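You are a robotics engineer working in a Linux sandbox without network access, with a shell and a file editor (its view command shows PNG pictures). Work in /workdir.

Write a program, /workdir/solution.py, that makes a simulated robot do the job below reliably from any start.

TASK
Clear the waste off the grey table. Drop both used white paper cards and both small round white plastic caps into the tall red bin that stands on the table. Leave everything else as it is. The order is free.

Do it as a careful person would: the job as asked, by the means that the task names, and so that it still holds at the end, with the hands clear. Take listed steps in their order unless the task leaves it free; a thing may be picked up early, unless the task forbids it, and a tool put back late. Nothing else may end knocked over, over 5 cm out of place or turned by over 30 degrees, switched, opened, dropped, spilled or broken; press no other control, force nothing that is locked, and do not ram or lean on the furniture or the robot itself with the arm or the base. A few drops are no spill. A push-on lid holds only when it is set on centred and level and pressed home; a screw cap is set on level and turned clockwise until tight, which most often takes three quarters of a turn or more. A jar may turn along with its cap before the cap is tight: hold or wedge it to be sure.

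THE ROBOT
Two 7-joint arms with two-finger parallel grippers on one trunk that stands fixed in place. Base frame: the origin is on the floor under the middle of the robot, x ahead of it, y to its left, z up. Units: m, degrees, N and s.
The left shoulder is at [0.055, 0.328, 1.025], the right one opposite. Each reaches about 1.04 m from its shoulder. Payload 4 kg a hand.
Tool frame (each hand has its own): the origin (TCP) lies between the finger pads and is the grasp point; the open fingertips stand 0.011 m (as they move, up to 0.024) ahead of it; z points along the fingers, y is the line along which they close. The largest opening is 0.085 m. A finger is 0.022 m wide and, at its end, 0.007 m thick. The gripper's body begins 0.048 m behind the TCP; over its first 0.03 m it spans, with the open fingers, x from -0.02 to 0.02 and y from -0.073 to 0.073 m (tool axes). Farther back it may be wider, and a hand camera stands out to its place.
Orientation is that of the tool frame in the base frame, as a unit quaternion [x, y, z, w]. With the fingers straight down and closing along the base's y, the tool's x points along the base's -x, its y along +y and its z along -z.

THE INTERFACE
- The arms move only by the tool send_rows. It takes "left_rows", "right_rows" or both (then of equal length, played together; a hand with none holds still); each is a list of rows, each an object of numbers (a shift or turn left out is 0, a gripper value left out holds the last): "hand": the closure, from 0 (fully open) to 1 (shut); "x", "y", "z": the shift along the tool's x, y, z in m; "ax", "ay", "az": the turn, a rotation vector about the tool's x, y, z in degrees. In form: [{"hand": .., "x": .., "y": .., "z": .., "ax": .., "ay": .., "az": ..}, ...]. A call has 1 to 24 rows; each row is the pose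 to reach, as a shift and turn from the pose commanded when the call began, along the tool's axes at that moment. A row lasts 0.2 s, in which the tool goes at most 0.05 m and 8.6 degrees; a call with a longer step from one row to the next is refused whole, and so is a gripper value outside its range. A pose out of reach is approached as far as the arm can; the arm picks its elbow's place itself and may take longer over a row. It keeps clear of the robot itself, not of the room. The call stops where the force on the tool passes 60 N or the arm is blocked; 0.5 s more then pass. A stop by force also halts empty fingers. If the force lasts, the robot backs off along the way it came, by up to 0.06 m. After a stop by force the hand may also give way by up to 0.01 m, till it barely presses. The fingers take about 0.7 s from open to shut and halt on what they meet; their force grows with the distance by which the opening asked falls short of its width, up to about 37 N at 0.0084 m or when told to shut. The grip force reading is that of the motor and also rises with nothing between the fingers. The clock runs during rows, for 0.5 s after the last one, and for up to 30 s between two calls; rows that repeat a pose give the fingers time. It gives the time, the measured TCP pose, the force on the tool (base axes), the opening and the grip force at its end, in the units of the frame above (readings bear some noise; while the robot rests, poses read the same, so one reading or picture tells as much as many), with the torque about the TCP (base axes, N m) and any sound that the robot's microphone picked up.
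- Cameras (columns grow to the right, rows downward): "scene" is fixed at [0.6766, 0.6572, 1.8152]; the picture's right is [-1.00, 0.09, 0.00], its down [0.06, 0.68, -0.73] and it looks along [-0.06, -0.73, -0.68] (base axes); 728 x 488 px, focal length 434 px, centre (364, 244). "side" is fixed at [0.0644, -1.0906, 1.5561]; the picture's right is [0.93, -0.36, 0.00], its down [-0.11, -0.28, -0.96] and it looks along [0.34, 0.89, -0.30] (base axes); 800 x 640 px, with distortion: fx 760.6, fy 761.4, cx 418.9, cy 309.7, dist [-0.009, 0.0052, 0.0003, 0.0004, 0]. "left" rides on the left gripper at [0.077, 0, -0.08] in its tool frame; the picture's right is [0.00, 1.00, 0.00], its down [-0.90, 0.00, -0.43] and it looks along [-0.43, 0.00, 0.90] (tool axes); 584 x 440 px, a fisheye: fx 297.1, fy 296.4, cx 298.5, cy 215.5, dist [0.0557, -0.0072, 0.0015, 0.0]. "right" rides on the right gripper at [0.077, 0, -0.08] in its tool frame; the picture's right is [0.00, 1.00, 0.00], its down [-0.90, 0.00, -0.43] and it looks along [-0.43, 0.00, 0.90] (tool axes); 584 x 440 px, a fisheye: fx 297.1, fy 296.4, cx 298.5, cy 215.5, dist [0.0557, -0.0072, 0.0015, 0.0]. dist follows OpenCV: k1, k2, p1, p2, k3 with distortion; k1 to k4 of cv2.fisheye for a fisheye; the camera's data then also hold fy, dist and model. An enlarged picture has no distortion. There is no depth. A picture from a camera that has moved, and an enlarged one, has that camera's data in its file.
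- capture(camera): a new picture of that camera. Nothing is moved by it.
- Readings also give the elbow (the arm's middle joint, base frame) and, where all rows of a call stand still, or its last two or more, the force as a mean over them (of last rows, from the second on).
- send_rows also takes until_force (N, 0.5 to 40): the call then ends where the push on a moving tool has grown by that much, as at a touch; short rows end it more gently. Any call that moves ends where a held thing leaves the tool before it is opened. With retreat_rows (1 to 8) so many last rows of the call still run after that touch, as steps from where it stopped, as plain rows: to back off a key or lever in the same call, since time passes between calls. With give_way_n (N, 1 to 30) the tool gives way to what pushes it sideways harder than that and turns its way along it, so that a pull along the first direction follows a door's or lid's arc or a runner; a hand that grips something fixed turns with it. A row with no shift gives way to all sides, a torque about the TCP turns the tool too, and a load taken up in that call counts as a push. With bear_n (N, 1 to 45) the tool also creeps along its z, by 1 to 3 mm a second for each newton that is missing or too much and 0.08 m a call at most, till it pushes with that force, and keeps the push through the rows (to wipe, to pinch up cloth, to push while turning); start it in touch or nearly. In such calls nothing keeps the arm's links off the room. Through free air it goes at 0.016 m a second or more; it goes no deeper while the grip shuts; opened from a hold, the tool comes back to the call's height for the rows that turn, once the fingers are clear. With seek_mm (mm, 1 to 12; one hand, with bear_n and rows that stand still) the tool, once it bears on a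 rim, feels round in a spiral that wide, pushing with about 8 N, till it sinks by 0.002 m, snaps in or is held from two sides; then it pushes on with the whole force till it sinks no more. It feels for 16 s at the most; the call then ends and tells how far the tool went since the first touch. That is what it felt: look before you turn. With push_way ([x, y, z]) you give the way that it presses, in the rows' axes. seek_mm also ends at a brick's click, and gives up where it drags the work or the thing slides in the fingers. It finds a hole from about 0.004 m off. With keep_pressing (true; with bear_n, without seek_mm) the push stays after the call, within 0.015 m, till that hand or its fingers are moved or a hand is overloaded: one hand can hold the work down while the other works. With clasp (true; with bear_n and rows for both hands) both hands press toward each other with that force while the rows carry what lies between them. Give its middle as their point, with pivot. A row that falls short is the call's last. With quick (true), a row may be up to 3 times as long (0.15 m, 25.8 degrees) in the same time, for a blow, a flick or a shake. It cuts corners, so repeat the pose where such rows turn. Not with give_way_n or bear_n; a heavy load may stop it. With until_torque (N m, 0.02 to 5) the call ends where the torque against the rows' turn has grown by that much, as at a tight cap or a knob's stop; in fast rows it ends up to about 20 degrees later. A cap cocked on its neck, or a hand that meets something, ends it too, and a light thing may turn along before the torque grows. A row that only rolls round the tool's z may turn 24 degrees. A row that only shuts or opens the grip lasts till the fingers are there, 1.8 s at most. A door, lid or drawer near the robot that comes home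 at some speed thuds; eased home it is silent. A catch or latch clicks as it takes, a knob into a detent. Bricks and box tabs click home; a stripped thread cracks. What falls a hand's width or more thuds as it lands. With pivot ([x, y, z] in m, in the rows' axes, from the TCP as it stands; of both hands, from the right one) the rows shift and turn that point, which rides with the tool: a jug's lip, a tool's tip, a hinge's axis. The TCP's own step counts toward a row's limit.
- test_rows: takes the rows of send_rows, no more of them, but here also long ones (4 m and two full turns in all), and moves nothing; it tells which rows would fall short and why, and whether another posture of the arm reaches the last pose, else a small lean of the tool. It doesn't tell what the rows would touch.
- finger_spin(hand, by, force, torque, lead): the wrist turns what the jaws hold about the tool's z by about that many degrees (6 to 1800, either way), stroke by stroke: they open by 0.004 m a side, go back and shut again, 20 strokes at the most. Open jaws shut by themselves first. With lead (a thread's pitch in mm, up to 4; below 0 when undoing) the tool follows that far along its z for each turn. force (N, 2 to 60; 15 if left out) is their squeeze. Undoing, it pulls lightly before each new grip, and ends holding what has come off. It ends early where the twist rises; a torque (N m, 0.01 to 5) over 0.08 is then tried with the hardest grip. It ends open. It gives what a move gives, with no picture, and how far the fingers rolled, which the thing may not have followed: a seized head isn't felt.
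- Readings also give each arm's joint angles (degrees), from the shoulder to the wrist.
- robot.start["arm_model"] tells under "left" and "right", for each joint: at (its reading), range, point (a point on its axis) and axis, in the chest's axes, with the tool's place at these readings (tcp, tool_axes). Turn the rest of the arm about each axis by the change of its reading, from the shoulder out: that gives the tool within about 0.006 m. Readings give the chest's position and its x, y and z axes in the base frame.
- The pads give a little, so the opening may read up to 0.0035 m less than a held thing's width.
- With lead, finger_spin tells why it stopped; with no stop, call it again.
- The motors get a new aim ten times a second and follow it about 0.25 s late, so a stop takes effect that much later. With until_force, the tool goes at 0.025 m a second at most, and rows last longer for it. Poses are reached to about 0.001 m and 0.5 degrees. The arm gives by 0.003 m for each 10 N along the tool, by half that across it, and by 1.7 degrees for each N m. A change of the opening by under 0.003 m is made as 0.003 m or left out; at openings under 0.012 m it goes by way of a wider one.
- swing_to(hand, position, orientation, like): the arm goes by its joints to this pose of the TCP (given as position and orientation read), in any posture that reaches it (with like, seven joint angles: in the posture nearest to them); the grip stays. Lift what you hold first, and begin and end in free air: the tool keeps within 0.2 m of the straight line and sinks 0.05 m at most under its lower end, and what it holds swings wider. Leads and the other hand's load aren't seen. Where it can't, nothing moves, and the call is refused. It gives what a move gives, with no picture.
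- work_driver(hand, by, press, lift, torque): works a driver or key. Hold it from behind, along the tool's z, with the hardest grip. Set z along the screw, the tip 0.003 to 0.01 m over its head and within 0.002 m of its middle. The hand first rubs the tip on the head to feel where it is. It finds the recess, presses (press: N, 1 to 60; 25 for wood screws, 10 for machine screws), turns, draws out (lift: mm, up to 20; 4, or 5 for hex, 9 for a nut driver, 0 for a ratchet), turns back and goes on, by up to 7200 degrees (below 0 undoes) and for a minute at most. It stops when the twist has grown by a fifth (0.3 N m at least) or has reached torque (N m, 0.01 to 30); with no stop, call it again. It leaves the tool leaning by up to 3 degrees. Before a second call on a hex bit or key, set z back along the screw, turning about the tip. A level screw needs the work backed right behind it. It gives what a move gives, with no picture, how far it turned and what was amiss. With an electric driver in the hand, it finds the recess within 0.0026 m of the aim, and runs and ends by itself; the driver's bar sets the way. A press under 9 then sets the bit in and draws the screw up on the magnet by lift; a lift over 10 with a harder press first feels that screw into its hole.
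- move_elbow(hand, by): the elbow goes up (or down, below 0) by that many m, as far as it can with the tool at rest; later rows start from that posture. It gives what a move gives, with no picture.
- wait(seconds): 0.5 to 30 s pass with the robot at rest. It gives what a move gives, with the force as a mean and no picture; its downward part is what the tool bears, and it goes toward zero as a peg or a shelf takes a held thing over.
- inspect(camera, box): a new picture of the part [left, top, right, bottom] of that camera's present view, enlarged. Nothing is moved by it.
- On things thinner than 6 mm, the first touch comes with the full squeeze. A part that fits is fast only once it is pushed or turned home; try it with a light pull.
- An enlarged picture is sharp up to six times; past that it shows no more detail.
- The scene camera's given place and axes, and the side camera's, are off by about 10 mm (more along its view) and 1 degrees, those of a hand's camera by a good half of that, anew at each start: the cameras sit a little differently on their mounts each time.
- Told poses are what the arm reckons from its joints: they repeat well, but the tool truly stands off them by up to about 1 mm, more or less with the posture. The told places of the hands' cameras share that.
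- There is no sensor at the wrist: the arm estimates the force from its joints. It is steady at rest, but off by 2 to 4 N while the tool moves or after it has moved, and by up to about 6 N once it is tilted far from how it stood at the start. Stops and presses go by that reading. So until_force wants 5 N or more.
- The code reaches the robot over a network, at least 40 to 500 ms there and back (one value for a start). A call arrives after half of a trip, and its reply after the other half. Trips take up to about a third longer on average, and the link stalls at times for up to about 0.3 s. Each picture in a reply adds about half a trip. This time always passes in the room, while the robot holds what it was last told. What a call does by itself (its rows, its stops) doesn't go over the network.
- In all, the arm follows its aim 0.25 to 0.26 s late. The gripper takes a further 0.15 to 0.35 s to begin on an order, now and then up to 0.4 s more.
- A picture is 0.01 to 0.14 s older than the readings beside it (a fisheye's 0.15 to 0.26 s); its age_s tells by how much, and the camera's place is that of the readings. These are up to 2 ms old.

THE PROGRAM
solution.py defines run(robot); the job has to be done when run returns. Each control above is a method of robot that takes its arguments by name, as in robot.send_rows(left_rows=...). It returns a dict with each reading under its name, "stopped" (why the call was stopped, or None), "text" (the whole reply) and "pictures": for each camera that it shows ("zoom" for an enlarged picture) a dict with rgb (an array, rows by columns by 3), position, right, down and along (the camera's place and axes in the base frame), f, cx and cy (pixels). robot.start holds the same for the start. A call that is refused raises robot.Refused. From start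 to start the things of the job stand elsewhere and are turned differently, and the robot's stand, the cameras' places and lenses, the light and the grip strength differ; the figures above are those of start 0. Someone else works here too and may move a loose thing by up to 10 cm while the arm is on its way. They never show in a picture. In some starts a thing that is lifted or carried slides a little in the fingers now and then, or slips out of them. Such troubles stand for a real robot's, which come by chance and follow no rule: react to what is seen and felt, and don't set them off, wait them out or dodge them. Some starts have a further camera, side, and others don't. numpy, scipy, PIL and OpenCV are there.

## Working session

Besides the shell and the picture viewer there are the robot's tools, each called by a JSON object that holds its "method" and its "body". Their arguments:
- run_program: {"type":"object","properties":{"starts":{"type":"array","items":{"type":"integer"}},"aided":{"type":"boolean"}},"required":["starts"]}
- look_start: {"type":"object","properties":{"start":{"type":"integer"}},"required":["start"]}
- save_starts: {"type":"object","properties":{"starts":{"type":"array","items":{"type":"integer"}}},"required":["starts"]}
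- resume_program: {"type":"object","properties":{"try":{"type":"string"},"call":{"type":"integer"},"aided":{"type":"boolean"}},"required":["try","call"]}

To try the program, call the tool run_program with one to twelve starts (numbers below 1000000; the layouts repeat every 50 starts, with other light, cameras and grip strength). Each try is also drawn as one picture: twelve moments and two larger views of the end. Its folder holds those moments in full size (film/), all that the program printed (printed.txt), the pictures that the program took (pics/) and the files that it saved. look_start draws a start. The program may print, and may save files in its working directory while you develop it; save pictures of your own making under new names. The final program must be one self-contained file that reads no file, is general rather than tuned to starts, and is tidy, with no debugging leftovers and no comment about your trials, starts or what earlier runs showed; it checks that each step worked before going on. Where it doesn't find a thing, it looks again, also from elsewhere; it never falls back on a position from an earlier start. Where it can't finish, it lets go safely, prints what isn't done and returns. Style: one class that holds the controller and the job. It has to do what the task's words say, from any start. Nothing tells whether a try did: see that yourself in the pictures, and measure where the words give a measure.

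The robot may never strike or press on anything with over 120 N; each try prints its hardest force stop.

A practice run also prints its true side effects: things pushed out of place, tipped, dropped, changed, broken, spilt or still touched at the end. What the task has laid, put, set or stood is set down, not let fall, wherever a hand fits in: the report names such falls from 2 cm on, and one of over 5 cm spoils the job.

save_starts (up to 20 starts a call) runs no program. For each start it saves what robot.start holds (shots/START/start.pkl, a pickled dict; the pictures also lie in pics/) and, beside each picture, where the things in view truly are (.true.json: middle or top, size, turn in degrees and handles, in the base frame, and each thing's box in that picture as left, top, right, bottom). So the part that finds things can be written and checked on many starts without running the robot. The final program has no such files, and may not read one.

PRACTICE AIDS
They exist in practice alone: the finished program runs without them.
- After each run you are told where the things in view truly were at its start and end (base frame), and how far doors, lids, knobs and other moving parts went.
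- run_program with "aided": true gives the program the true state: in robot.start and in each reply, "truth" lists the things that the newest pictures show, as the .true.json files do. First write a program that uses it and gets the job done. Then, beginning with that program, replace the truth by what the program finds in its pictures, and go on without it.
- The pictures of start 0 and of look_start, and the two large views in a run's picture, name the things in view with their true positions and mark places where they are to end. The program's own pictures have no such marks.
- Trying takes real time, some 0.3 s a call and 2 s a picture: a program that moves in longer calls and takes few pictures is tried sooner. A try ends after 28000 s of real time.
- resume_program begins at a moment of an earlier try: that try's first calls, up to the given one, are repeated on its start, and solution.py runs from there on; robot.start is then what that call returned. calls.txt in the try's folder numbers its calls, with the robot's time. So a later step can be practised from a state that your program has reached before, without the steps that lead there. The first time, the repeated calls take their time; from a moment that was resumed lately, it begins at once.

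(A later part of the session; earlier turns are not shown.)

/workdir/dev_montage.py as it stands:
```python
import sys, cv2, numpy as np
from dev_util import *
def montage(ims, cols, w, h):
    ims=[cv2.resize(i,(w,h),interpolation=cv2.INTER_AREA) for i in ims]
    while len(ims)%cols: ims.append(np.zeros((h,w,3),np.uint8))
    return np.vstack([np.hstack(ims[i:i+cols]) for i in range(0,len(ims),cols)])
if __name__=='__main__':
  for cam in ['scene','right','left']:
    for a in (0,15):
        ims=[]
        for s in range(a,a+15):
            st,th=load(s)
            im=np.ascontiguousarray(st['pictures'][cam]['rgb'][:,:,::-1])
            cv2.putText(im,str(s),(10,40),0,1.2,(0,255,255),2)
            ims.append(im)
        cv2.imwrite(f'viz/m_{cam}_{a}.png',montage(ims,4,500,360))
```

```bash
cd /workdir; grep -v " wait" runs/026_start71/trace.txt | awk '/\[9[89] /,/\[184 /' | cut -c1-150 | sed 's/ stopped in row/ stop/; s/(right hand): the//' | awk '/take_cap/{next}1' | tail -n 72; ls runs/026_start71
```

```text
  [110 send_rows] t=242 p=[0.466, -0.306, 0.916] F=[-0.3, 0.1, -1.6] op=0.0000  
seen_again call=112 t=244 cpu=0.3 [[0.464, -0.297]] -> True 
drag_card call=112 t=244 cpu=4.0 [[0.464, -0.297]] -> True 
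  [113 send_rows] t=246 p=[0.466, -0.306, 0.916] F=[-0.3, 0.1, -1.6] op=0.0349  
  [114 swing_to] t=250 p=[0.308, -0.124, 0.915] F=[1.3, 0.5, -0.9] op=0.0349  
  [115 swing_to] t=252 p=[0.332, -0.208, 0.874] F=[2.4, 0.8, -2.5] op=0.0349  
  [116 swing_to] t=255 p=[0.385, -0.21, 0.901] F=[1.1, 0.2, -6.1] op=0.0349  
  [117 send_rows] t=257 p=[0.385, -0.21, 0.841] F=[2.1, -0.9, -3.9] op=0.0349  
  [118 send_rows] t=260 p=[0.418, -0.248, 0.841] F=[1.4, 0.3, -5.2] op=0.0349  
  [119 send_rows] t=262 p=[0.418, -0.248, 0.841] F=[1.3, 0.3, -5.1] op=0.0023  
  [120 send_rows] t=264 p=[0.418, -0.247, 0.912] F=[2.3, -1.3, -6.3] op=0.0023  
take_card call=120 t=264 cpu=4.4 [[0.464, -0.297]] -> True 
  [121 swing_to] t=269 p=[0.481, -0.239, 0.999] F=[2.2, -0.2, -5.4] op=0.0023  
  [123 swing_to] t=272 p=[0.548, -0.232, 1.156] F=[2.7, -0.9, -5.2] op=0.0023  
  [125 swing_to] t=275 p=[0.567, -0.257, 1.311] F=[3.0, 0.4, -5.0] op=0.0023  
  [127 swing_to] t=278 p=[0.54, -0.351, 1.42] F=[1.4, -0.6, -2.6] op=0.0023  
  [129 swing_to] t=283 p=[0.467, -0.572, 1.427] F=[2.0, -0.1, -2.4] op=0.0023  
  [131 send_rows] t=289 p=[0.467, -0.572, 1.335] F=[0.9, -0.3, 0.0] op=0.0023  stop 7  force on the tool changed by as much
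  [133 send_rows] t=293 p=[0.466, -0.572, 1.335] F=[1.5, 0.1, -2.8] op=0.0601 thud 
  [135 send_rows] t=296 p=[0.466, -0.572, 1.335] F=[1.6, 0.1, -2.9] op=0.0000  
  [136 send_rows] t=298 p=[0.466, -0.571, 1.395] F=[1.6, 0.3, -3.5] op=0.0000  
bin_load call=136 t=298 cpu=4.7  -> True 
  [138 send_rows] t=306 p=[0.466, -0.571, 1.394] F=[1.4, 0.3, -3.3] op=0.0000  
  [139 swing_to] t=308 p=[0.373, -0.674, 1.404] F=[0.5, 0.9, -3.3] op=0.0000  
  [140 swing_to] t=313 p=[0.205, -0.753, 1.079] F=[0.1, 0.2, -0.7] op=0.0000  
  [141 swing_to] t=317 p=[0.258, -0.569, 0.918] F=[-0.5, -0.7, 1.6] op=0.0000  
seen_again call=143 t=318 cpu=0.3 [[0.271, -0.574]] -> True 
  [144 send_rows] t=321 p=[0.258, -0.569, 0.918] F=[-0.5, -0.6, 1.4] op=0.0756  
  [145 send_rows] t=323 p=[0.258, -0.568, 0.866] F=[-0.9, 0.6, 0.7] op=0.0756  
  [146 send_rows] t=325 p=[0.258, -0.568, 0.859] F=[-0.2, -1.7, 0.2] op=0.0756  stop 7  force on the tool changed by as muc
  [149 send_rows] t=331 p=[0.188, -0.541, 0.858] F=[3.7, -1.0, 9.2] op=0.0764  
  [150 send_rows] t=333 p=[0.187, -0.54, 0.896] F=[0.2, -1.1, -0.1] op=0.0756  stop 3  held thing left the tool; the comman
  [151 send_rows] t=334 p=[0.189, -0.541, 0.918] F=[-0.1, -0.5, 0.5] op=0.0756  
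  [152 send_rows] t=336 p=[0.188, -0.541, 0.918] F=[0.1, -0.5, 0.5] op=0.0000  
seen_again call=154 t=338 cpu=0.3 [[0.208, -0.547]] -> True 
drag_card call=154 t=338 cpu=6.2 [[0.208, -0.547]] -> True 
  [155 send_rows] t=340 p=[0.188, -0.541, 0.918] F=[-0.1, -0.4, 0.5] op=0.0349  
  [156 swing_to] t=344 p=[0.085, -0.529, 1.01] F=[-0.4, 0.0, -0.9] op=0.0349  
  [157 swing_to] t=348 p=[0.068, -0.484, 1.002] F=[0.1, 0.3, -0.6] op=0.0349  
  [158 swing_to] t=351 p=[0.083, -0.47, 0.938] F=[0.3, -3.3, 0.1] op=0.0349  
  [159 swing_to] t=354 p=[0.095, -0.519, 0.902] F=[1.5, -2.6, -2.9] op=0.0349  
  [160 send_rows] t=356 p=[0.096, -0.518, 0.841] F=[2.5, -2.6, -2.8] op=0.0349  
  [161 send_rows] t=360 p=[0.144, -0.529, 0.841] F=[2.8, -4.2, -2.6] op=0.0349  
  [162 send_rows] t=362 p=[0.144, -0.529, 0.842] F=[1.9, -3.2, -2.7] op=0.0023  
  [163 send_rows] t=364 p=[0.145, -0.529, 0.911] F=[2.8, -3.4, -3.9] op=0.0023  
take_card call=163 t=364 cpu=6.3 [[0.208, -0.547]] -> True 
  [164 swing_to] t=369 p=[0.12, -0.574, 0.971] F=[3.3, -2.6, -4.6] op=0.0023  
  [166 swing_to] t=372 p=[0.107, -0.636, 1.094] F=[3.5, -5.8, -3.9] op=0.0023  
  [168 swing_to] t=375 p=[0.141, -0.694, 1.242] F=[3.0, -3.3, -4.3] op=0.0023  
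  [170 swing_to] t=378 p=[0.246, -0.697, 1.396] F=[3.0, -0.7, -3.1] op=0.0023  
  [172 swing_to] t=383 p=[0.479, -0.602, 1.439] F=[1.0, -1.8, -1.4] op=0.0023  
  [174 send_rows] t=390 p=[0.478, -0.604, 1.32] F=[1.9, -0.9, -2.4] op=0.0023  
  [176 send_rows] t=393 p=[0.478, -0.604, 1.32] F=[1.9, -0.9, -2.3] op=0.0609 thud 
  [178 send_rows] t=396 p=[0.478, -0.604, 1.32] F=[1.8, -0.9, -2.3] op=0.0000  
  [179 send_rows] t=398 p=[0.478, -0.604, 1.379] F=[1.4, -2.1, -2.4] op=0.0000  
bin_load call=179 t=398 cpu=4.6  -> True 
  [180 send_rows] t=400 p=[0.478, -0.604, 1.379] F=[1.3, -2.1, -2.3] op=0.0000  
  [181 swing_to] t=403 p=[0.512, -0.437, 1.352] F=[0.9, -2.2, -0.9] op=0.0000  
  [182 swing_to] t=408 p=[0.362, -0.312, 1.156] F=[-0.3, 0.0, -1.0] op=0.0000  
  [185 swing_to] t=415 p=[0.334, -0.347, 1.134] F=[0.1, 0.9, 0.1] op=0.0000  
  [186 swing_to] t=418 p=[0.302, -0.378, 1.118] F=[0.2, 0.1, -0.5] op=0.0000  
  [187 swing_to] t=422 p=[0.273, -0.407, 1.107] F=[-0.9, 0.3, -0.7] op=0.0000  
  [188 swing_to] t=426 p=[0.244, -0.434, 1.099] F=[1.1, 1.0, -2.3] op=0.0000  
  [191 swing_to] t=431 p=[0.299, -0.356, 1.13] F=[1.0, -0.4, -1.1] op=0.0000  
  [192 swing_to] t=435 p=[0.574, -0.326, 1.167] F=[1.4, -0.7, -1.8] op=0.0000  
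search call=194 t=436 cpu=6.3  -> None []
  [195 swing_to] t=444 p=[0.288, -0.166, 1.154] F=[1.1, 0.6, -2.2] op=0.0000  
  [196 swing_to] t=446 p=[0.415, -0.388, 1.347] F=[2.2, 0.5, -5.0] op=0.0000  
  [197 swing_to] t=449 p=[0.308, -0.65, 1.539] F=[2.5, -0.7, -5.8] op=0.0000  
  [198 swing_to] t=453 p=[0.15, -0.65, 1.15] F=[0.4, -0.5, -1.1] op=0.0000  
rest call=198 t=453 cpu=0.2  -> True 
Dropped into the bin: 2 cards and 2 caps.
calls.pkl
calls.txt
film
film.png
pics
printed.txt
solution.py
trace.txt
```

View /workdir/runs/026_start71/film.png

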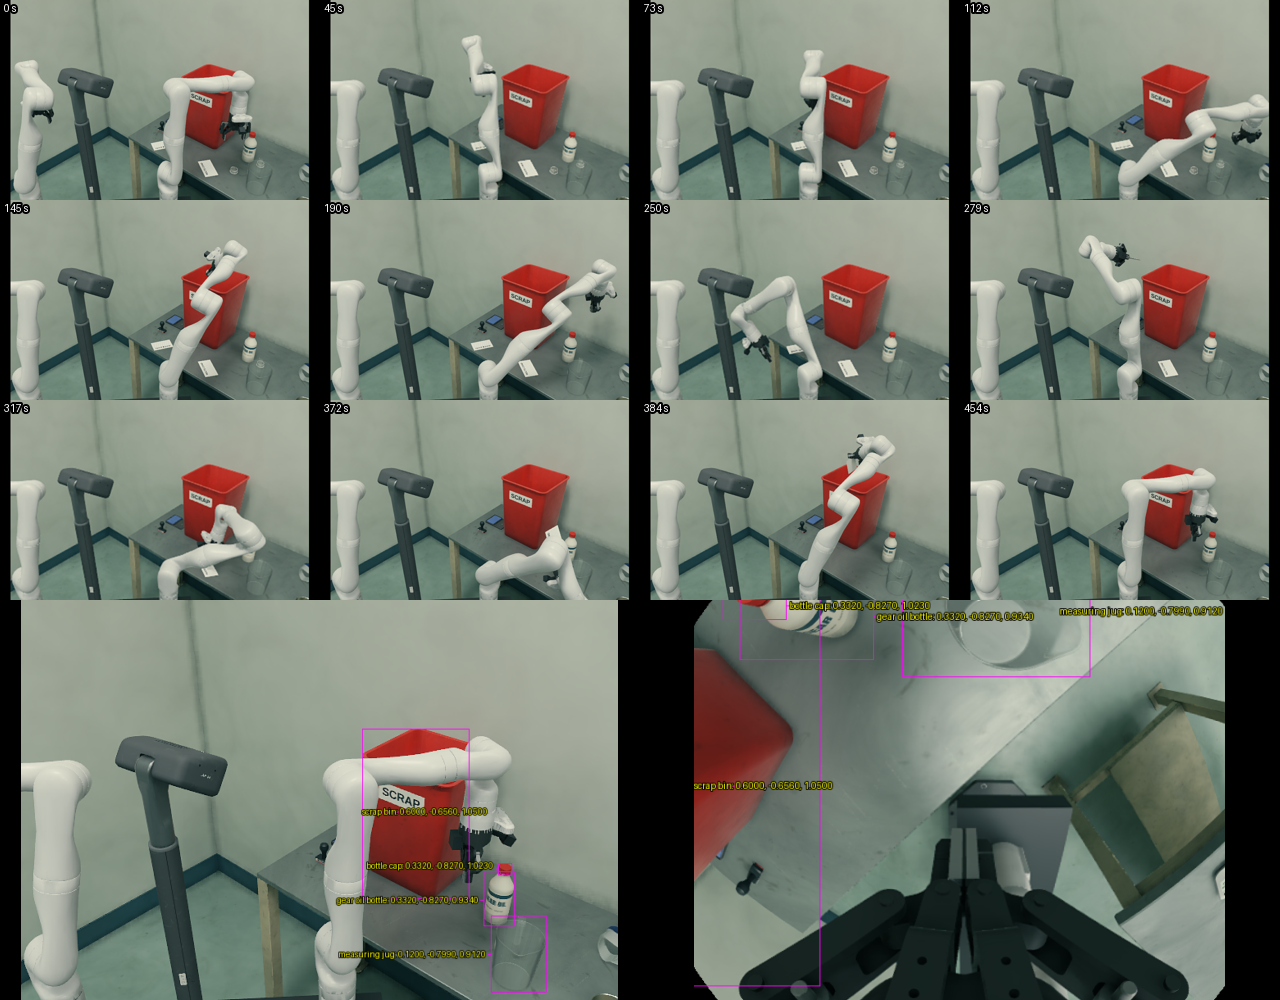

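```bash
cd /workdir && wc -l parts/* && cat parts/k_carry.py
```

```text
   218 parts/a_geometry.py
   117 parts/b_kinematics.py
    78 parts/c_planning.py
   137 parts/d_motion.py
   215 parts/e_seeing.py
   169 parts/f_cards.py
   228 parts/g_things.py
   265 parts/h_survey.py
   132 parts/i_caps.py
   156 parts/j_cards.py
   106 parts/k_carry.py
    81 parts/l_job.py
  1902 total

    # ------------------------------------------------------------------ carrying to the bin

    def load_place(self, hand, q):
        """Where the middle of the load is, for rows of joint angles."""
        axes, origins = self.chain(hand, q)
        return origins[:, 7] + axes[:, 7] @ np.mean(self.loads[hand], 0)[:3]

    def fall_risk(self, places):
        """How bad a slip would be at these places: a load should stay above bare table or the bin."""
        below = places - self.on_table(places)[..., 2:] * UP
        risk = 3 * np.clip((0.1 - self.on_table(places)[..., 0]) / 0.1, 0, 2) ** 2
        for centre, _, radii in self.tall_things:
            risk += 2 * np.clip((max(radii) + 0.06 - np.linalg.norm(below - centre, axis=-1)) / 0.04, 0, 1)
        if self.low_things is not None:
            risk += np.clip(1 - self.low_things.query(below, distance_upper_bound=0.06)[0] / 0.06, 0, 1)
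        return risk

    def drop_ways(self, hand):
        """Ranked ways to lower the load into the bin's mouth, the fingers closing about level, with their paths."""
        toward = self.bin["foot"] - self.arms[hand]["points"][1]
        toward = np.arctan2(toward[1], toward[0])
        way, pitch, roll, short, rise = product(
            toward + np.radians([-40, -20, 0, 20, 40]), np.radians([5, 15, 27, 40]),
            np.radians([-35, 0, 35, 145, 180, 215]), (0.0, 0.035, 0.06), (0.0, 0.035, 0.07))
        z = heading(way) * np.cos(pitch)[:, None] - UP * np.sin(pitch)[:, None]
        frames = tool_frame(z, UP) @ turn_about(2, roll)
        load = self.bin["foot"] + UP * (BIN_HEIGHT + rise[:, None]) - short[:, None] * heading(toward)
        low = load - frames @ np.mean(self.loads[hand], 0)[:3]
        path = np.stack([low + (np.ptp(self.loads[hand], 0)[:3].max() / 2 + 0.075 - rise[:, None]) * UP, low], 1)
        cost = 0.15 * (1 - np.cos(roll)) + 0.3 * np.abs(np.sin(roll)) + 8 * short + 8 * rise - 0.5 * pitch
        need = [0.04, 0.04, 0.022, 0.025]
        return self.rank(hand, path, np.repeat(frames[:, None], 2, 1), 0.06, need, cost), path, frames

    def carry_route(self, hand, ways, care, count=2000):
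        """Waypoints that take the load up beside the bin and over to the start of one of the ways, and that way."""
        start, draw = self.joints(hand), self.random.uniform
        costs, goals = np.array([way[0] for way in ways]), np.array([way[2] for way in ways])
        order = np.argsort(costs + 0.6 * joint_distance(goals, start))
        pick = order[(draw(0, 1, count) ** 3 * len(order)).astype(int)]
        begin, end = self.load_place(hand, start), self.load_place(hand, goals[pick])
        low = begin + draw((-0.2, -0.2, 0.0), (0.2, 0.2, 0.25), (count, 3)) @ self.table["axes"].T
        high = low + draw(-0.08, 0.08, (count, 3))
        high[:, 2] = end[:, 2] + draw(0, 0.15, count)
        t = np.array([0.12, 0.33, 0.55, 0.76])[:, None, None]
        places = (1 - t) ** 3 * begin + 3 * t * (1 - t) * ((1 - t) * low + t * high) + t ** 3 * end
        q = start + t ** draw(0.5, 2.2, (count, 1)) * (goals[pick] - start)
        q = (q + np.sin(np.pi * t) * self.random.normal(size=(count, 7)) * draw(0, 0.5, (count, 1))).reshape(-1, 7)
        for _ in range(3):
            offset = self.chain(hand, q)[1][:, 7] - self.load_place(hand, q)
            q = self.converge(hand, q, places.reshape(-1, 3) + offset, rounds=2)[0]
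        paths = np.stack([np.tile(start, (count, 1)), *q.reshape(-1, count, 7), goals[pick]], 1)
        dense = np.stack([(paths[:, :-1] + paths[:, 1:]) / 2, paths[:, 1:]], 2)
        load = self.load_place(hand, dense.reshape(-1, 7)).reshape(count, -1, 3)
        total = (costs[pick] + 0.6 * joint_distance(paths[:, :-1], paths[:, 1:]).sum(1)
                 + 2 * np.linalg.norm(np.diff(load, axis=1), axis=2).sum(1) + 2 * self.fall_risk(load).mean(1))
        good = (self.limit_room(hand, paths[:, 1:]) > 0.07).all(1) & (paths[:, 1:, 3] > 0.2).all(1)
        order = np.flatnonzero(good)[np.argsort(total[good])]
        best = self.first_clear(hand, paths[order], start[None], care)
        return (None, None) if best is None else (list(paths[order[best], 1:]), ways[pick[order[best]]][1])

    def holding(self, hand):
        return self.reading[hand + "_opening"] > 0.001

    def carry(self, hand):
        """Carries the load into the bin's mouth; False if it is lost on the way or there is no way."""
        self.avoid()
        for care in (1.0, 1.0, 0.6, 0.6, 0.6):
            ways, path, frames = self.drop_ways(hand)
            if not ways or not self.holding(hand):
                break
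            waypoints, chosen = self.carry_route(hand, ways, care)
            if waypoints is None:
                chosen = self.approach(hand, ways) if care < 1 else None
            elif not all(self.swing(hand, q) and self.holding(hand) and not self.bin_moved() for q in waypoints):
                chosen = None
            if chosen is not None and self.holding(hand):
                hover, low = path[chosen]
                self.glide(hand, low, frames[chosen], until_force=12)
                if np.linalg.norm(self.pose(hand)[0] - low) < 0.03 and not self.bin_moved():
                    return True
                self.glide(hand, hover, frames[chosen])
        return False

    def bin_load(self, hand):
        """Drops the load into the bin; False if it slipped out before it was above the mouth, or is still held."""
        if self.carry(hand):
            for opening in (0.06, 0.06, 0.085):
                if self.holding(hand):
                    self.set_opening(hand, opening)
                    self.call("wait", seconds=0.7)
                    self.set_opening(hand, 0.0)
            self.glide(hand, self.pose(hand)[0] + 0.06 * UP)
        offset = (self.load_place(hand, self.joints(hand))[0] - self.bin["foot"]) @ turn_about(2, self.bin["yaw"])
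        return not self.holding(hand) and np.abs(offset[:2]).max() < BIN_HALF_TOP - 0.05

    def put_back(self, hand):
        """Sets a load that has no way to the bin down where it was taken; False if there is no way back either."""
        posture, grasp, frame, opening, retreat = self.way_back
        if not any(self.travel(hand, posture) for _ in range(3)):
            return False
        self.glide(hand, grasp, frame, speed=0.025, until_force=8)
        self.set_opening(hand, opening)
        for position in retreat:
            self.glide(hand, position, frame)
        return True
```

```bash
cd /workdir && cat parts/j_cards.py && cat dev_all.py
```

```text
    # ------------------------------------------------------------------ taking a card

    def pinch_poses(self, centre, yaw):
        """Level pinches on the part of a card that juts over the table's edge: paths, axes and areas gripped."""
        angle, aside, side = product(np.radians(np.arange(-66, 67, 12)), np.arange(-0.05, 0.051, 0.01), (1, -1))
        z = heading(angle + self.table_yaw())
        across = np.cross(UP, z)
        inward, along = self.table["axes"].T[:2]
        tips = self.from_table([0, self.on_table(centre)[1], CARD_THICKNESS + 0.001]) + aside[:, None] * along
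        tips -= (EDGE_GAP + 0.011 * np.abs(np.sin(angle)))[:, None] * inward
        back, wide = product(np.arange(0.001, 0.028, 0.002), np.arange(-0.01, 0.011, 0.002))
        pad = tips[:, None] - back[:, None] * z[:, None] + wide[:, None] * across[:, None]
        area = 0.002 ** 2 * (self.waste_distance({"kind": "card", "at": centre, "yaw": yaw}, pad) < -0.002).sum(1)
        best = area.reshape(-1, 11, 2)
        best = (np.arange(11)[:, None] == (best - 1e-4 * np.abs(aside).reshape(best.shape)).argmax(1)[:, None]).ravel()
        keep = best & (area > 0.00012)
        grasp, z = tips[keep] - finger_reach(0.0) * z[keep], z[keep]
        outside = grasp - 0.05 * unit(z + inward)
        path = np.stack([outside + 0.06 * UP, outside] + [grasp + rise * UP for rise in (0, 0.07, 0.16, 0.25)], 1)
        return path, tool_frame(z, across[keep] * side[keep, None]), area[keep]

    def pinch_ways(self, hand, centre, yaw):
        """Ranked ways to pinch a card; those count most from which the arm can rise straight up."""
        path, frames, area = self.pinch_poses(centre, yaw)
        cost = 4 * (1 - np.minimum(area / 0.0005, 1)) ** 2 - 0.3 * frames[:, :, 2] @ self.table["axes"][:, 0]
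        ways = []
        for poses, extra in ((6, 0.0), (4, 2.0)):
            if len(path) and len(ways) < 4:
                ways += self.rank(hand, path[:, :poses], np.repeat(frames[:, None], poses, 1), PINCH_OPENING,
                                  [0.008, 0.002, 0.012, 0.015], cost + extra, 24)
        return ways, path, frames, area

    def card_room(self, card, centres, yaws):
        """The least gap round a card that is moved through these places (path, step) on the table."""
        x, y = product(np.linspace(-1, 1, 9) * CARD_HALF[0], np.linspace(-1, 1, 5) * CARD_HALF[1])
        points = centres[..., None, :] + np.column_stack([x, y, 0 * x]) @ np.swapaxes(turn_about(2, yaws), -1, -2)
        gap = self.thing_distance(points + 0.008 * UP)
        for thing in self.waste():
            if thing is not card:
                gap = np.minimum(gap, self.waste_distance(thing, points))
        return gap.min(-1)

    def drag_goals(self, hand, card):
        """Places at the table's edge where a card can be drawn to and pinched: (cost, centre, turn), best first."""
        u, v, _ = self.on_table(card["at"])
        slant = wrap(card["yaw"] - self.table_yaw(), np.pi)
        aside, turn = product(np.arange(-0.3, 0.301, 0.03), np.radians(np.arange(-60, 61, 15)))
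        jut = np.abs(np.column_stack([np.cos(slant + turn), np.sin(slant + turn)])) @ CARD_HALF
        goals = self.from_table(np.column_stack([np.clip(jut - 0.044, 0.016, 0.03), v + aside, 0 * jut + CARD_THICKNESS]))
        shares = np.linspace(0, 1, 13)
        room = self.card_room(card, card["at"] + shares[:, None] * (goals - card["at"])[:, None],
                              card["yaw"] + shares * turn[:, None])
        free = (room >= np.minimum(room[:, :1] - 0.002 + 0.02 * shares, 0.012)).all(1)
        cost = (6 * np.abs(aside) + 0.9 * np.abs(turn) + 120 * np.maximum(0.062 - jut, 0)
                + 30 * np.maximum(0.03 - room[:, -1], 0))
        found = []
        for i in np.flatnonzero(free)[np.argsort(cost[free])]:
            if len(found) >= 3 and cost[i] > found[2][0] - 0.3 or len(found) >= 8:
                break
            ways = self.pinch_ways(hand, goals[i], card["yaw"] + turn[i])[0]
            if len(ways) >= 4:
                found = sorted(found + [(cost[i] + ways[3][0], goals[i], turn[i])], key=lambda goal: goal[0])
        return found

    def drag_ways(self, hand, card, goal, turn, opening, gap):
        """Ranked ways to draw a card along, both fingertips pressing on its long axis."""
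        lean, side, shift = product(np.radians([0, 12, -12, 24, -24, 36, -36]), (1, -1), (-0.012, 0.0, 0.012))
        shares = np.linspace(0, 1, 5)
        long = heading(card["yaw"] + shares * turn)
        across = np.cross(UP, long)
        lean, side, shift = lean[:, None, None], side[:, None, None], shift[:, None, None]
        z = across * np.sin(lean) - UP * np.cos(lean)
        frames = tool_frame(z, side * across)
        touch = card["at"] + shares[:, None] * (goal - card["at"]) + shift * long
        path = touch - z * finger_reach(opening) + 0.011 * np.abs(np.sin(lean)) * UP + 0.011 * np.sign(lean) * across
        outer = self.on_table(touch[:, -1])[:, 0] - abs(long[-1] @ self.table["axes"][:, 0]) * opening / 2
        cost = (1.5 * np.abs(lean) + 0.4 * (lean * side < 0) + 8 * np.abs(shift)).ravel() + 40 * np.maximum(-outer, 0)
        path = np.concatenate([path[:, :1] + 0.06 * UP, path, path[:, -1:] + 0.06 * UP], 1)
        frames = np.concatenate([frames[:, :1], frames, frames[:, -1:]], 1)
        cost += self.random.uniform(0, 0.1 + 0.3 * card.get("tries", 0), len(cost))
        return self.rank(hand, path, frames, opening, [0.008, -0.005, gap, 0.015], cost, 24), path, frames

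    def card_in_place(self, hand, card):
        """Whether the border of a card under the fingers shows where it is thought to be."""
        self.call("wait", seconds=0.5)
        self.add_view(hand, self.call("capture", camera=hand)["pictures"][hand])
        view, (border, normals) = self.views.pop(), card_border(14, 8)
        inner, outer = (card["at"] + (border + s * normals) @ turn_about(2, card["yaw"]).T for s in (-0.004, 0.004))
        (paper, inner_clear), (ground, outer_clear) = (self.look_at(view, "white", points) for points in (inner, outer))
        clear = inner_clear & outer_clear & (self.on_table(outer)[:, 0] > 0.003)
        return clear.sum() < 5 or np.mean((paper - ground)[clear] > 0.06) > 0.6

    def drag_card(self, hand, card):
        """Draws a card part way over the table's edge; False if that failed, None if there is no way to."""
        self.avoid(but=card)
        goals, plans = self.drag_goals(hand, card), []
        for opening, gap in ((0.075, 0.012), (0.075, 0.006), (0.04, 0.008)):
            for cost, goal, turn in [] if plans else goals:
                ways, path, frames = self.drag_ways(hand, card, goal, turn, opening, gap)
                if ways:
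                    plans.append((cost + ways[0][0], opening, gap, goal, turn, ways, path, frames))
        self.avoid()
        if not plans:
            return None
        _, opening, gap, goal, turn, ways, path, frames = min(plans, key=lambda plan: plan[0])
        self.set_opening(hand, 0.0)
        chosen = self.approach(hand, ways)
        if chosen is None:
            return False
        planned, yaw = card["at"], card["yaw"]
        there = self.seen_again(hand, card, 0.02) or self.card_in_place(hand, card)
        if not there or np.linalg.norm(card["at"] - planned) > gap or abs(wrap(card["yaw"] - yaw, np.pi)) > 0.1:
            return False
        path, frames = path[chosen], frames[chosen]
        start = path[1] + card["at"] - planned
        self.set_opening(hand, opening)
        pressed = (not self.glide(hand, start + 0.008 * UP, frames[1])
                   and self.glide(hand, start - 0.008 * UP, speed=0.01, until_force=5)
                   and abs(self.pose(hand)[0][2] - start[2]) < 0.005 and self.card_in_place(hand, card))
        if pressed:
            end = np.append(path[-2, :2], self.pose(hand)[0][2])
            self.glide(hand, end, frames[-2], speed=0.04, pause=4, bear_n=9, push_way=(-UP @ frames[1]).tolist())
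            card.update(at=goal, yaw=yaw + turn)
        above = self.pose(hand)[0] + 0.06 * UP
        if self.glide(hand, above):
            self.glide(hand, above)
        self.set_opening(hand, 0.0)
        return bool(pressed) and self.seen_again(hand, card, 0.04)

    def take_card(self, hand, card):
        """Picks a card up, by way of the table's edge; False if that failed, None if this hand has no way to it."""
        for drags in range(3):
            self.avoid(but=card)
            ways, path, frames, area = self.pinch_ways(hand, card["at"], card["yaw"])
            self.avoid()
            if ways and area[ways[0][1]] > (0.0003, 0.00018, 0.00012)[drags]:
                break
            dragged = self.drag_card(hand, card) if drags < 2 else False
            if not dragged:
                return dragged
        self.set_opening(hand, PINCH_OPENING)
        chosen = self.approach(hand, ways)
        if chosen is None:
            return False
        (hover, outside, grasp, lifted), frame = path[chosen, :4], frames[chosen]
        if not self.glide(hand, outside, frame) and not self.glide(hand, grasp, frame, speed=0.025, until_force=10):
            if self.set_opening(hand, 0.0) < 0.007 and self.holding(hand):
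                x, y = product((-0.042, 0, 0.042), (-0.019, 0.019))
                centres = (card["at"] + np.column_stack([x, y, 0 * x]) @ turn_about(2, card["yaw"]).T - grasp) @ frame
                self.lift(hand, card, [(*centre, 0.029) for centre in centres], lifted, PINCH_OPENING, [outside, hover])
                return True
            self.set_opening(hand, PINCH_OPENING)
        self.glide(hand, outside, frame)
        self.glide(hand, hover, frame)
        return False
from dev_montage import *
import types,time,glob
np.set_printoptions(precision=4,suppress=True,linewidth=170)
exec(''.join(open(f).read() for f in sorted(glob.glob('/workdir/parts/*.py'))))
def begin(s,cams=None):
    st,th=load(s);T=TableClearer(types.SimpleNamespace(start=st))
    for c,p in st['pictures'].items():
        if cams is None or c in cams: T.add_view(c,p)
    return T,th
def get(th,n): return [t for t in th if t['name']==n]
def true_table(th):
    b=get(th,'bottle cap')
    if not b: return np.radians(-45),0.5,-0.80
    yaw=np.radians(b[0]['yaw']+90);bc=np.array(b[0]['centre'])@turn_about(2,yaw)
    return yaw,bc[0]-0.32,bc[1]-0.50
def replay(folder,upto=None):
    """controller with all views of a recorded run"""
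    st,calls=pickle.load(open(folder+'/calls.pkl','rb'))
    T=TableClearer(types.SimpleNamespace(start=st))
    th={}
    for t in st.get('truth',[]): th[(t['name'],tuple(t['centre']))]=t
    T.first_look()
    for n,kw,r in calls[:upto]:
        if isinstance(r,str): continue
        T.reading.update(r)
        if n=='capture':
            T.add_view(kw['camera'],r['pictures'][kw['camera']])
            for t in r.get('truth',[]): th[(t['name'],tuple(t['centre']))]=t
    return T,list(th.values())
def shot(v,gain=True):
    im=v['rgb'][:,:,::-1].astype(float)
    if gain: im=im*min(2.0,120/np.median(im))
    return np.ascontiguousarray(np.clip(im,0,255).astype(np.uint8))
def cached(folder):
    """replayed controller with refitted room, kept on disk"""
    import os
    f=folder+'/T.pkl'
    if not os.path.exists(f):
        T,th=replay(folder); T.update_room(); T.update_room()
        d=dict(T.__dict__); d['robot']=types.SimpleNamespace(start=T.robot.start); pickle.dump((d,th),open(f,'wb'))
    d,th=pickle.load(open(f,'rb')); T=TableClearer(d['robot']); T.__dict__.update(d)
    return T,th
def world(s):
    """controller with a true world"""
    st,th=load(s);T=TableClearer(types.SimpleNamespace(start=st)); yaw,e,r=true_table(th); A=turn_about(2,yaw)
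    T.table={'axes':A,'origin':A@np.array([e,0,0.84]),'ends':np.array([r,r+1.2])}
    bn=get(th,'scrap bin')[0];T.bin={'foot':np.array(bn['centre'][:2]+[0.84]),'yaw':np.radians(bn['yaw'])}
    bottle=T.from_table([0.32,r+0.5,0]); way=heading(yaw+np.radians(20)); jug=T.from_table([0.15,r+0.37,0])-0.012*way
    T.tall_things=[(bottle,*BOTTLE_SHAPE),(jug,*JUG_SHAPE)]
    ways=heading(yaw+np.radians([10,15,20,25,30]))
    pts=[jug+o*ways+z*UP for o,z in [(JUG_HANDLE+0.003,z) for z in np.arange(0.035,0.13,0.015)]+[(0.075,0.127),(-0.07,0.142)]]
    for t in get(th,'rubber stamp')+get(th,'ink pad'):
        x,y,z=product(*[np.linspace(-.5,.5,7)*k for k in t['size']]); pts.append(np.array(t['centre'])+np.column_stack([x,y,z])@turn_about(2,np.radians(t['yaw'])).T)
    T.fixed_points=np.vstack(pts); T.surveyed=True
    T.things=[{'kind':k,'axis':UP,'at':np.array(t['centre'][:2]+[0.84+(k=='card')*.0015]),'yaw':np.radians(t['yaw']),'belief':2} for t in th for k in('cap','card') if t['name'] in('blanking '+k,'route '+k)]
    T.avoid()
    T.reading['left_joint angles']=REST; T.add_view("right",st["pictures"]["right"]); T.add_view("left",st["pictures"]["left"])
    return T,th
REST=[-135.3,-16.7,-45.2,95.5,-11.8,96.1,-90.1]
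class Stop(Exception): pass
class Tape:
    """plays a recorded run's replies back, whatever is asked"""
    class Refused(Exception): pass
    def __init__(s,folder,upto):
        s.start,s.calls=pickle.load(open(folder+'/calls.pkl','rb')); s.i=0; s.upto=upto
    def __getattr__(s,name):
        def f(**kw):
            if s.i>=min(s.upto,len(s.calls)): raise Stop()
            n,k,r=s.calls[s.i]; s.i+=1
            if n!=name: raise Stop('diverged at %d: %s vs %s'%(s.i,n,name))
            if isinstance(r,str): raise Tape.Refused(r)
            return r
        return f
def rerun(folder,upto):
    """the run's own controller as it was just before call upto+1, moved into the present class"""
    ns={}; src=open(folder+'/solution.py').read().split('# ---- development wrapper')[0]; exec(src,ns)
    O=ns['TableClearer'](Tape(folder,upto))
    try: O.do_job()
    except Stop as e:
        if e.args: print(e)
    T=TableClearer(types.SimpleNamespace(start=O.robot.start)); T.__dict__.update({k:v for k,v in O.__dict__.items() if k!='robot'})
    return T
def plot(T,extra=()):
    """top view of the obstacle map"""
    im=np.full((700,1400,3),255,np.uint8); px=lambda p:[(int(700-1000*(q[1]-np.mean(T.table['ends']))),int(650-1000*q[0])) for q in T.on_table(np.reshape(p,(-1,3)))]
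    a,b=px(T.from_table([[0,T.table['ends'][0],0],[0.6,T.table['ends'][1],0]])); cv2.rectangle(im,a,b,(0,0,0))
    for p,z in zip(px(T.fixed_points),T.fixed_points[:,2]): cv2.circle(im,p,2,(int(np.clip(255-3000*(z-0.84),0,255)),0,int(np.clip(3000*(z-0.84),0,255))),-1)
    for c,h,r in T.tall_things: cv2.circle(im,px(c)[0],int(1000*max(r)),(0,150,0),2)
    for h in (0.15,0.122): cv2.polylines(im,[np.array(px(T.bin['foot']+np.array([[h,h,0],[h,-h,0],[-h,-h,0],[-h,h,0]])@turn_about(2,T.bin['yaw']).T))],True,(0,0,255),2)
    for t in T.things:
        if t['kind']=='cap': cv2.circle(im,px(t['at'])[0],22,(200,100,0),2)
        else: cv2.polylines(im,[np.array(px(t['at']+np.array([[1,1,0],[1,-1,0],[-1,-1,0],[-1,1,0]])*[*CARD_HALF,0]@turn_about(2,t['yaw']).T))],True,(200,100,0),2)
    cv2.imwrite('viz/a.png',cv2.resize(im,None,fx=0.75,fy=0.75,interpolation=cv2.INTER_AREA))
def surveyed(folder):
    d=pickle.load(open(folder+'/S.pkl','rb')); T=TableClearer(d['robot']); T.__dict__.update(d); return T
```

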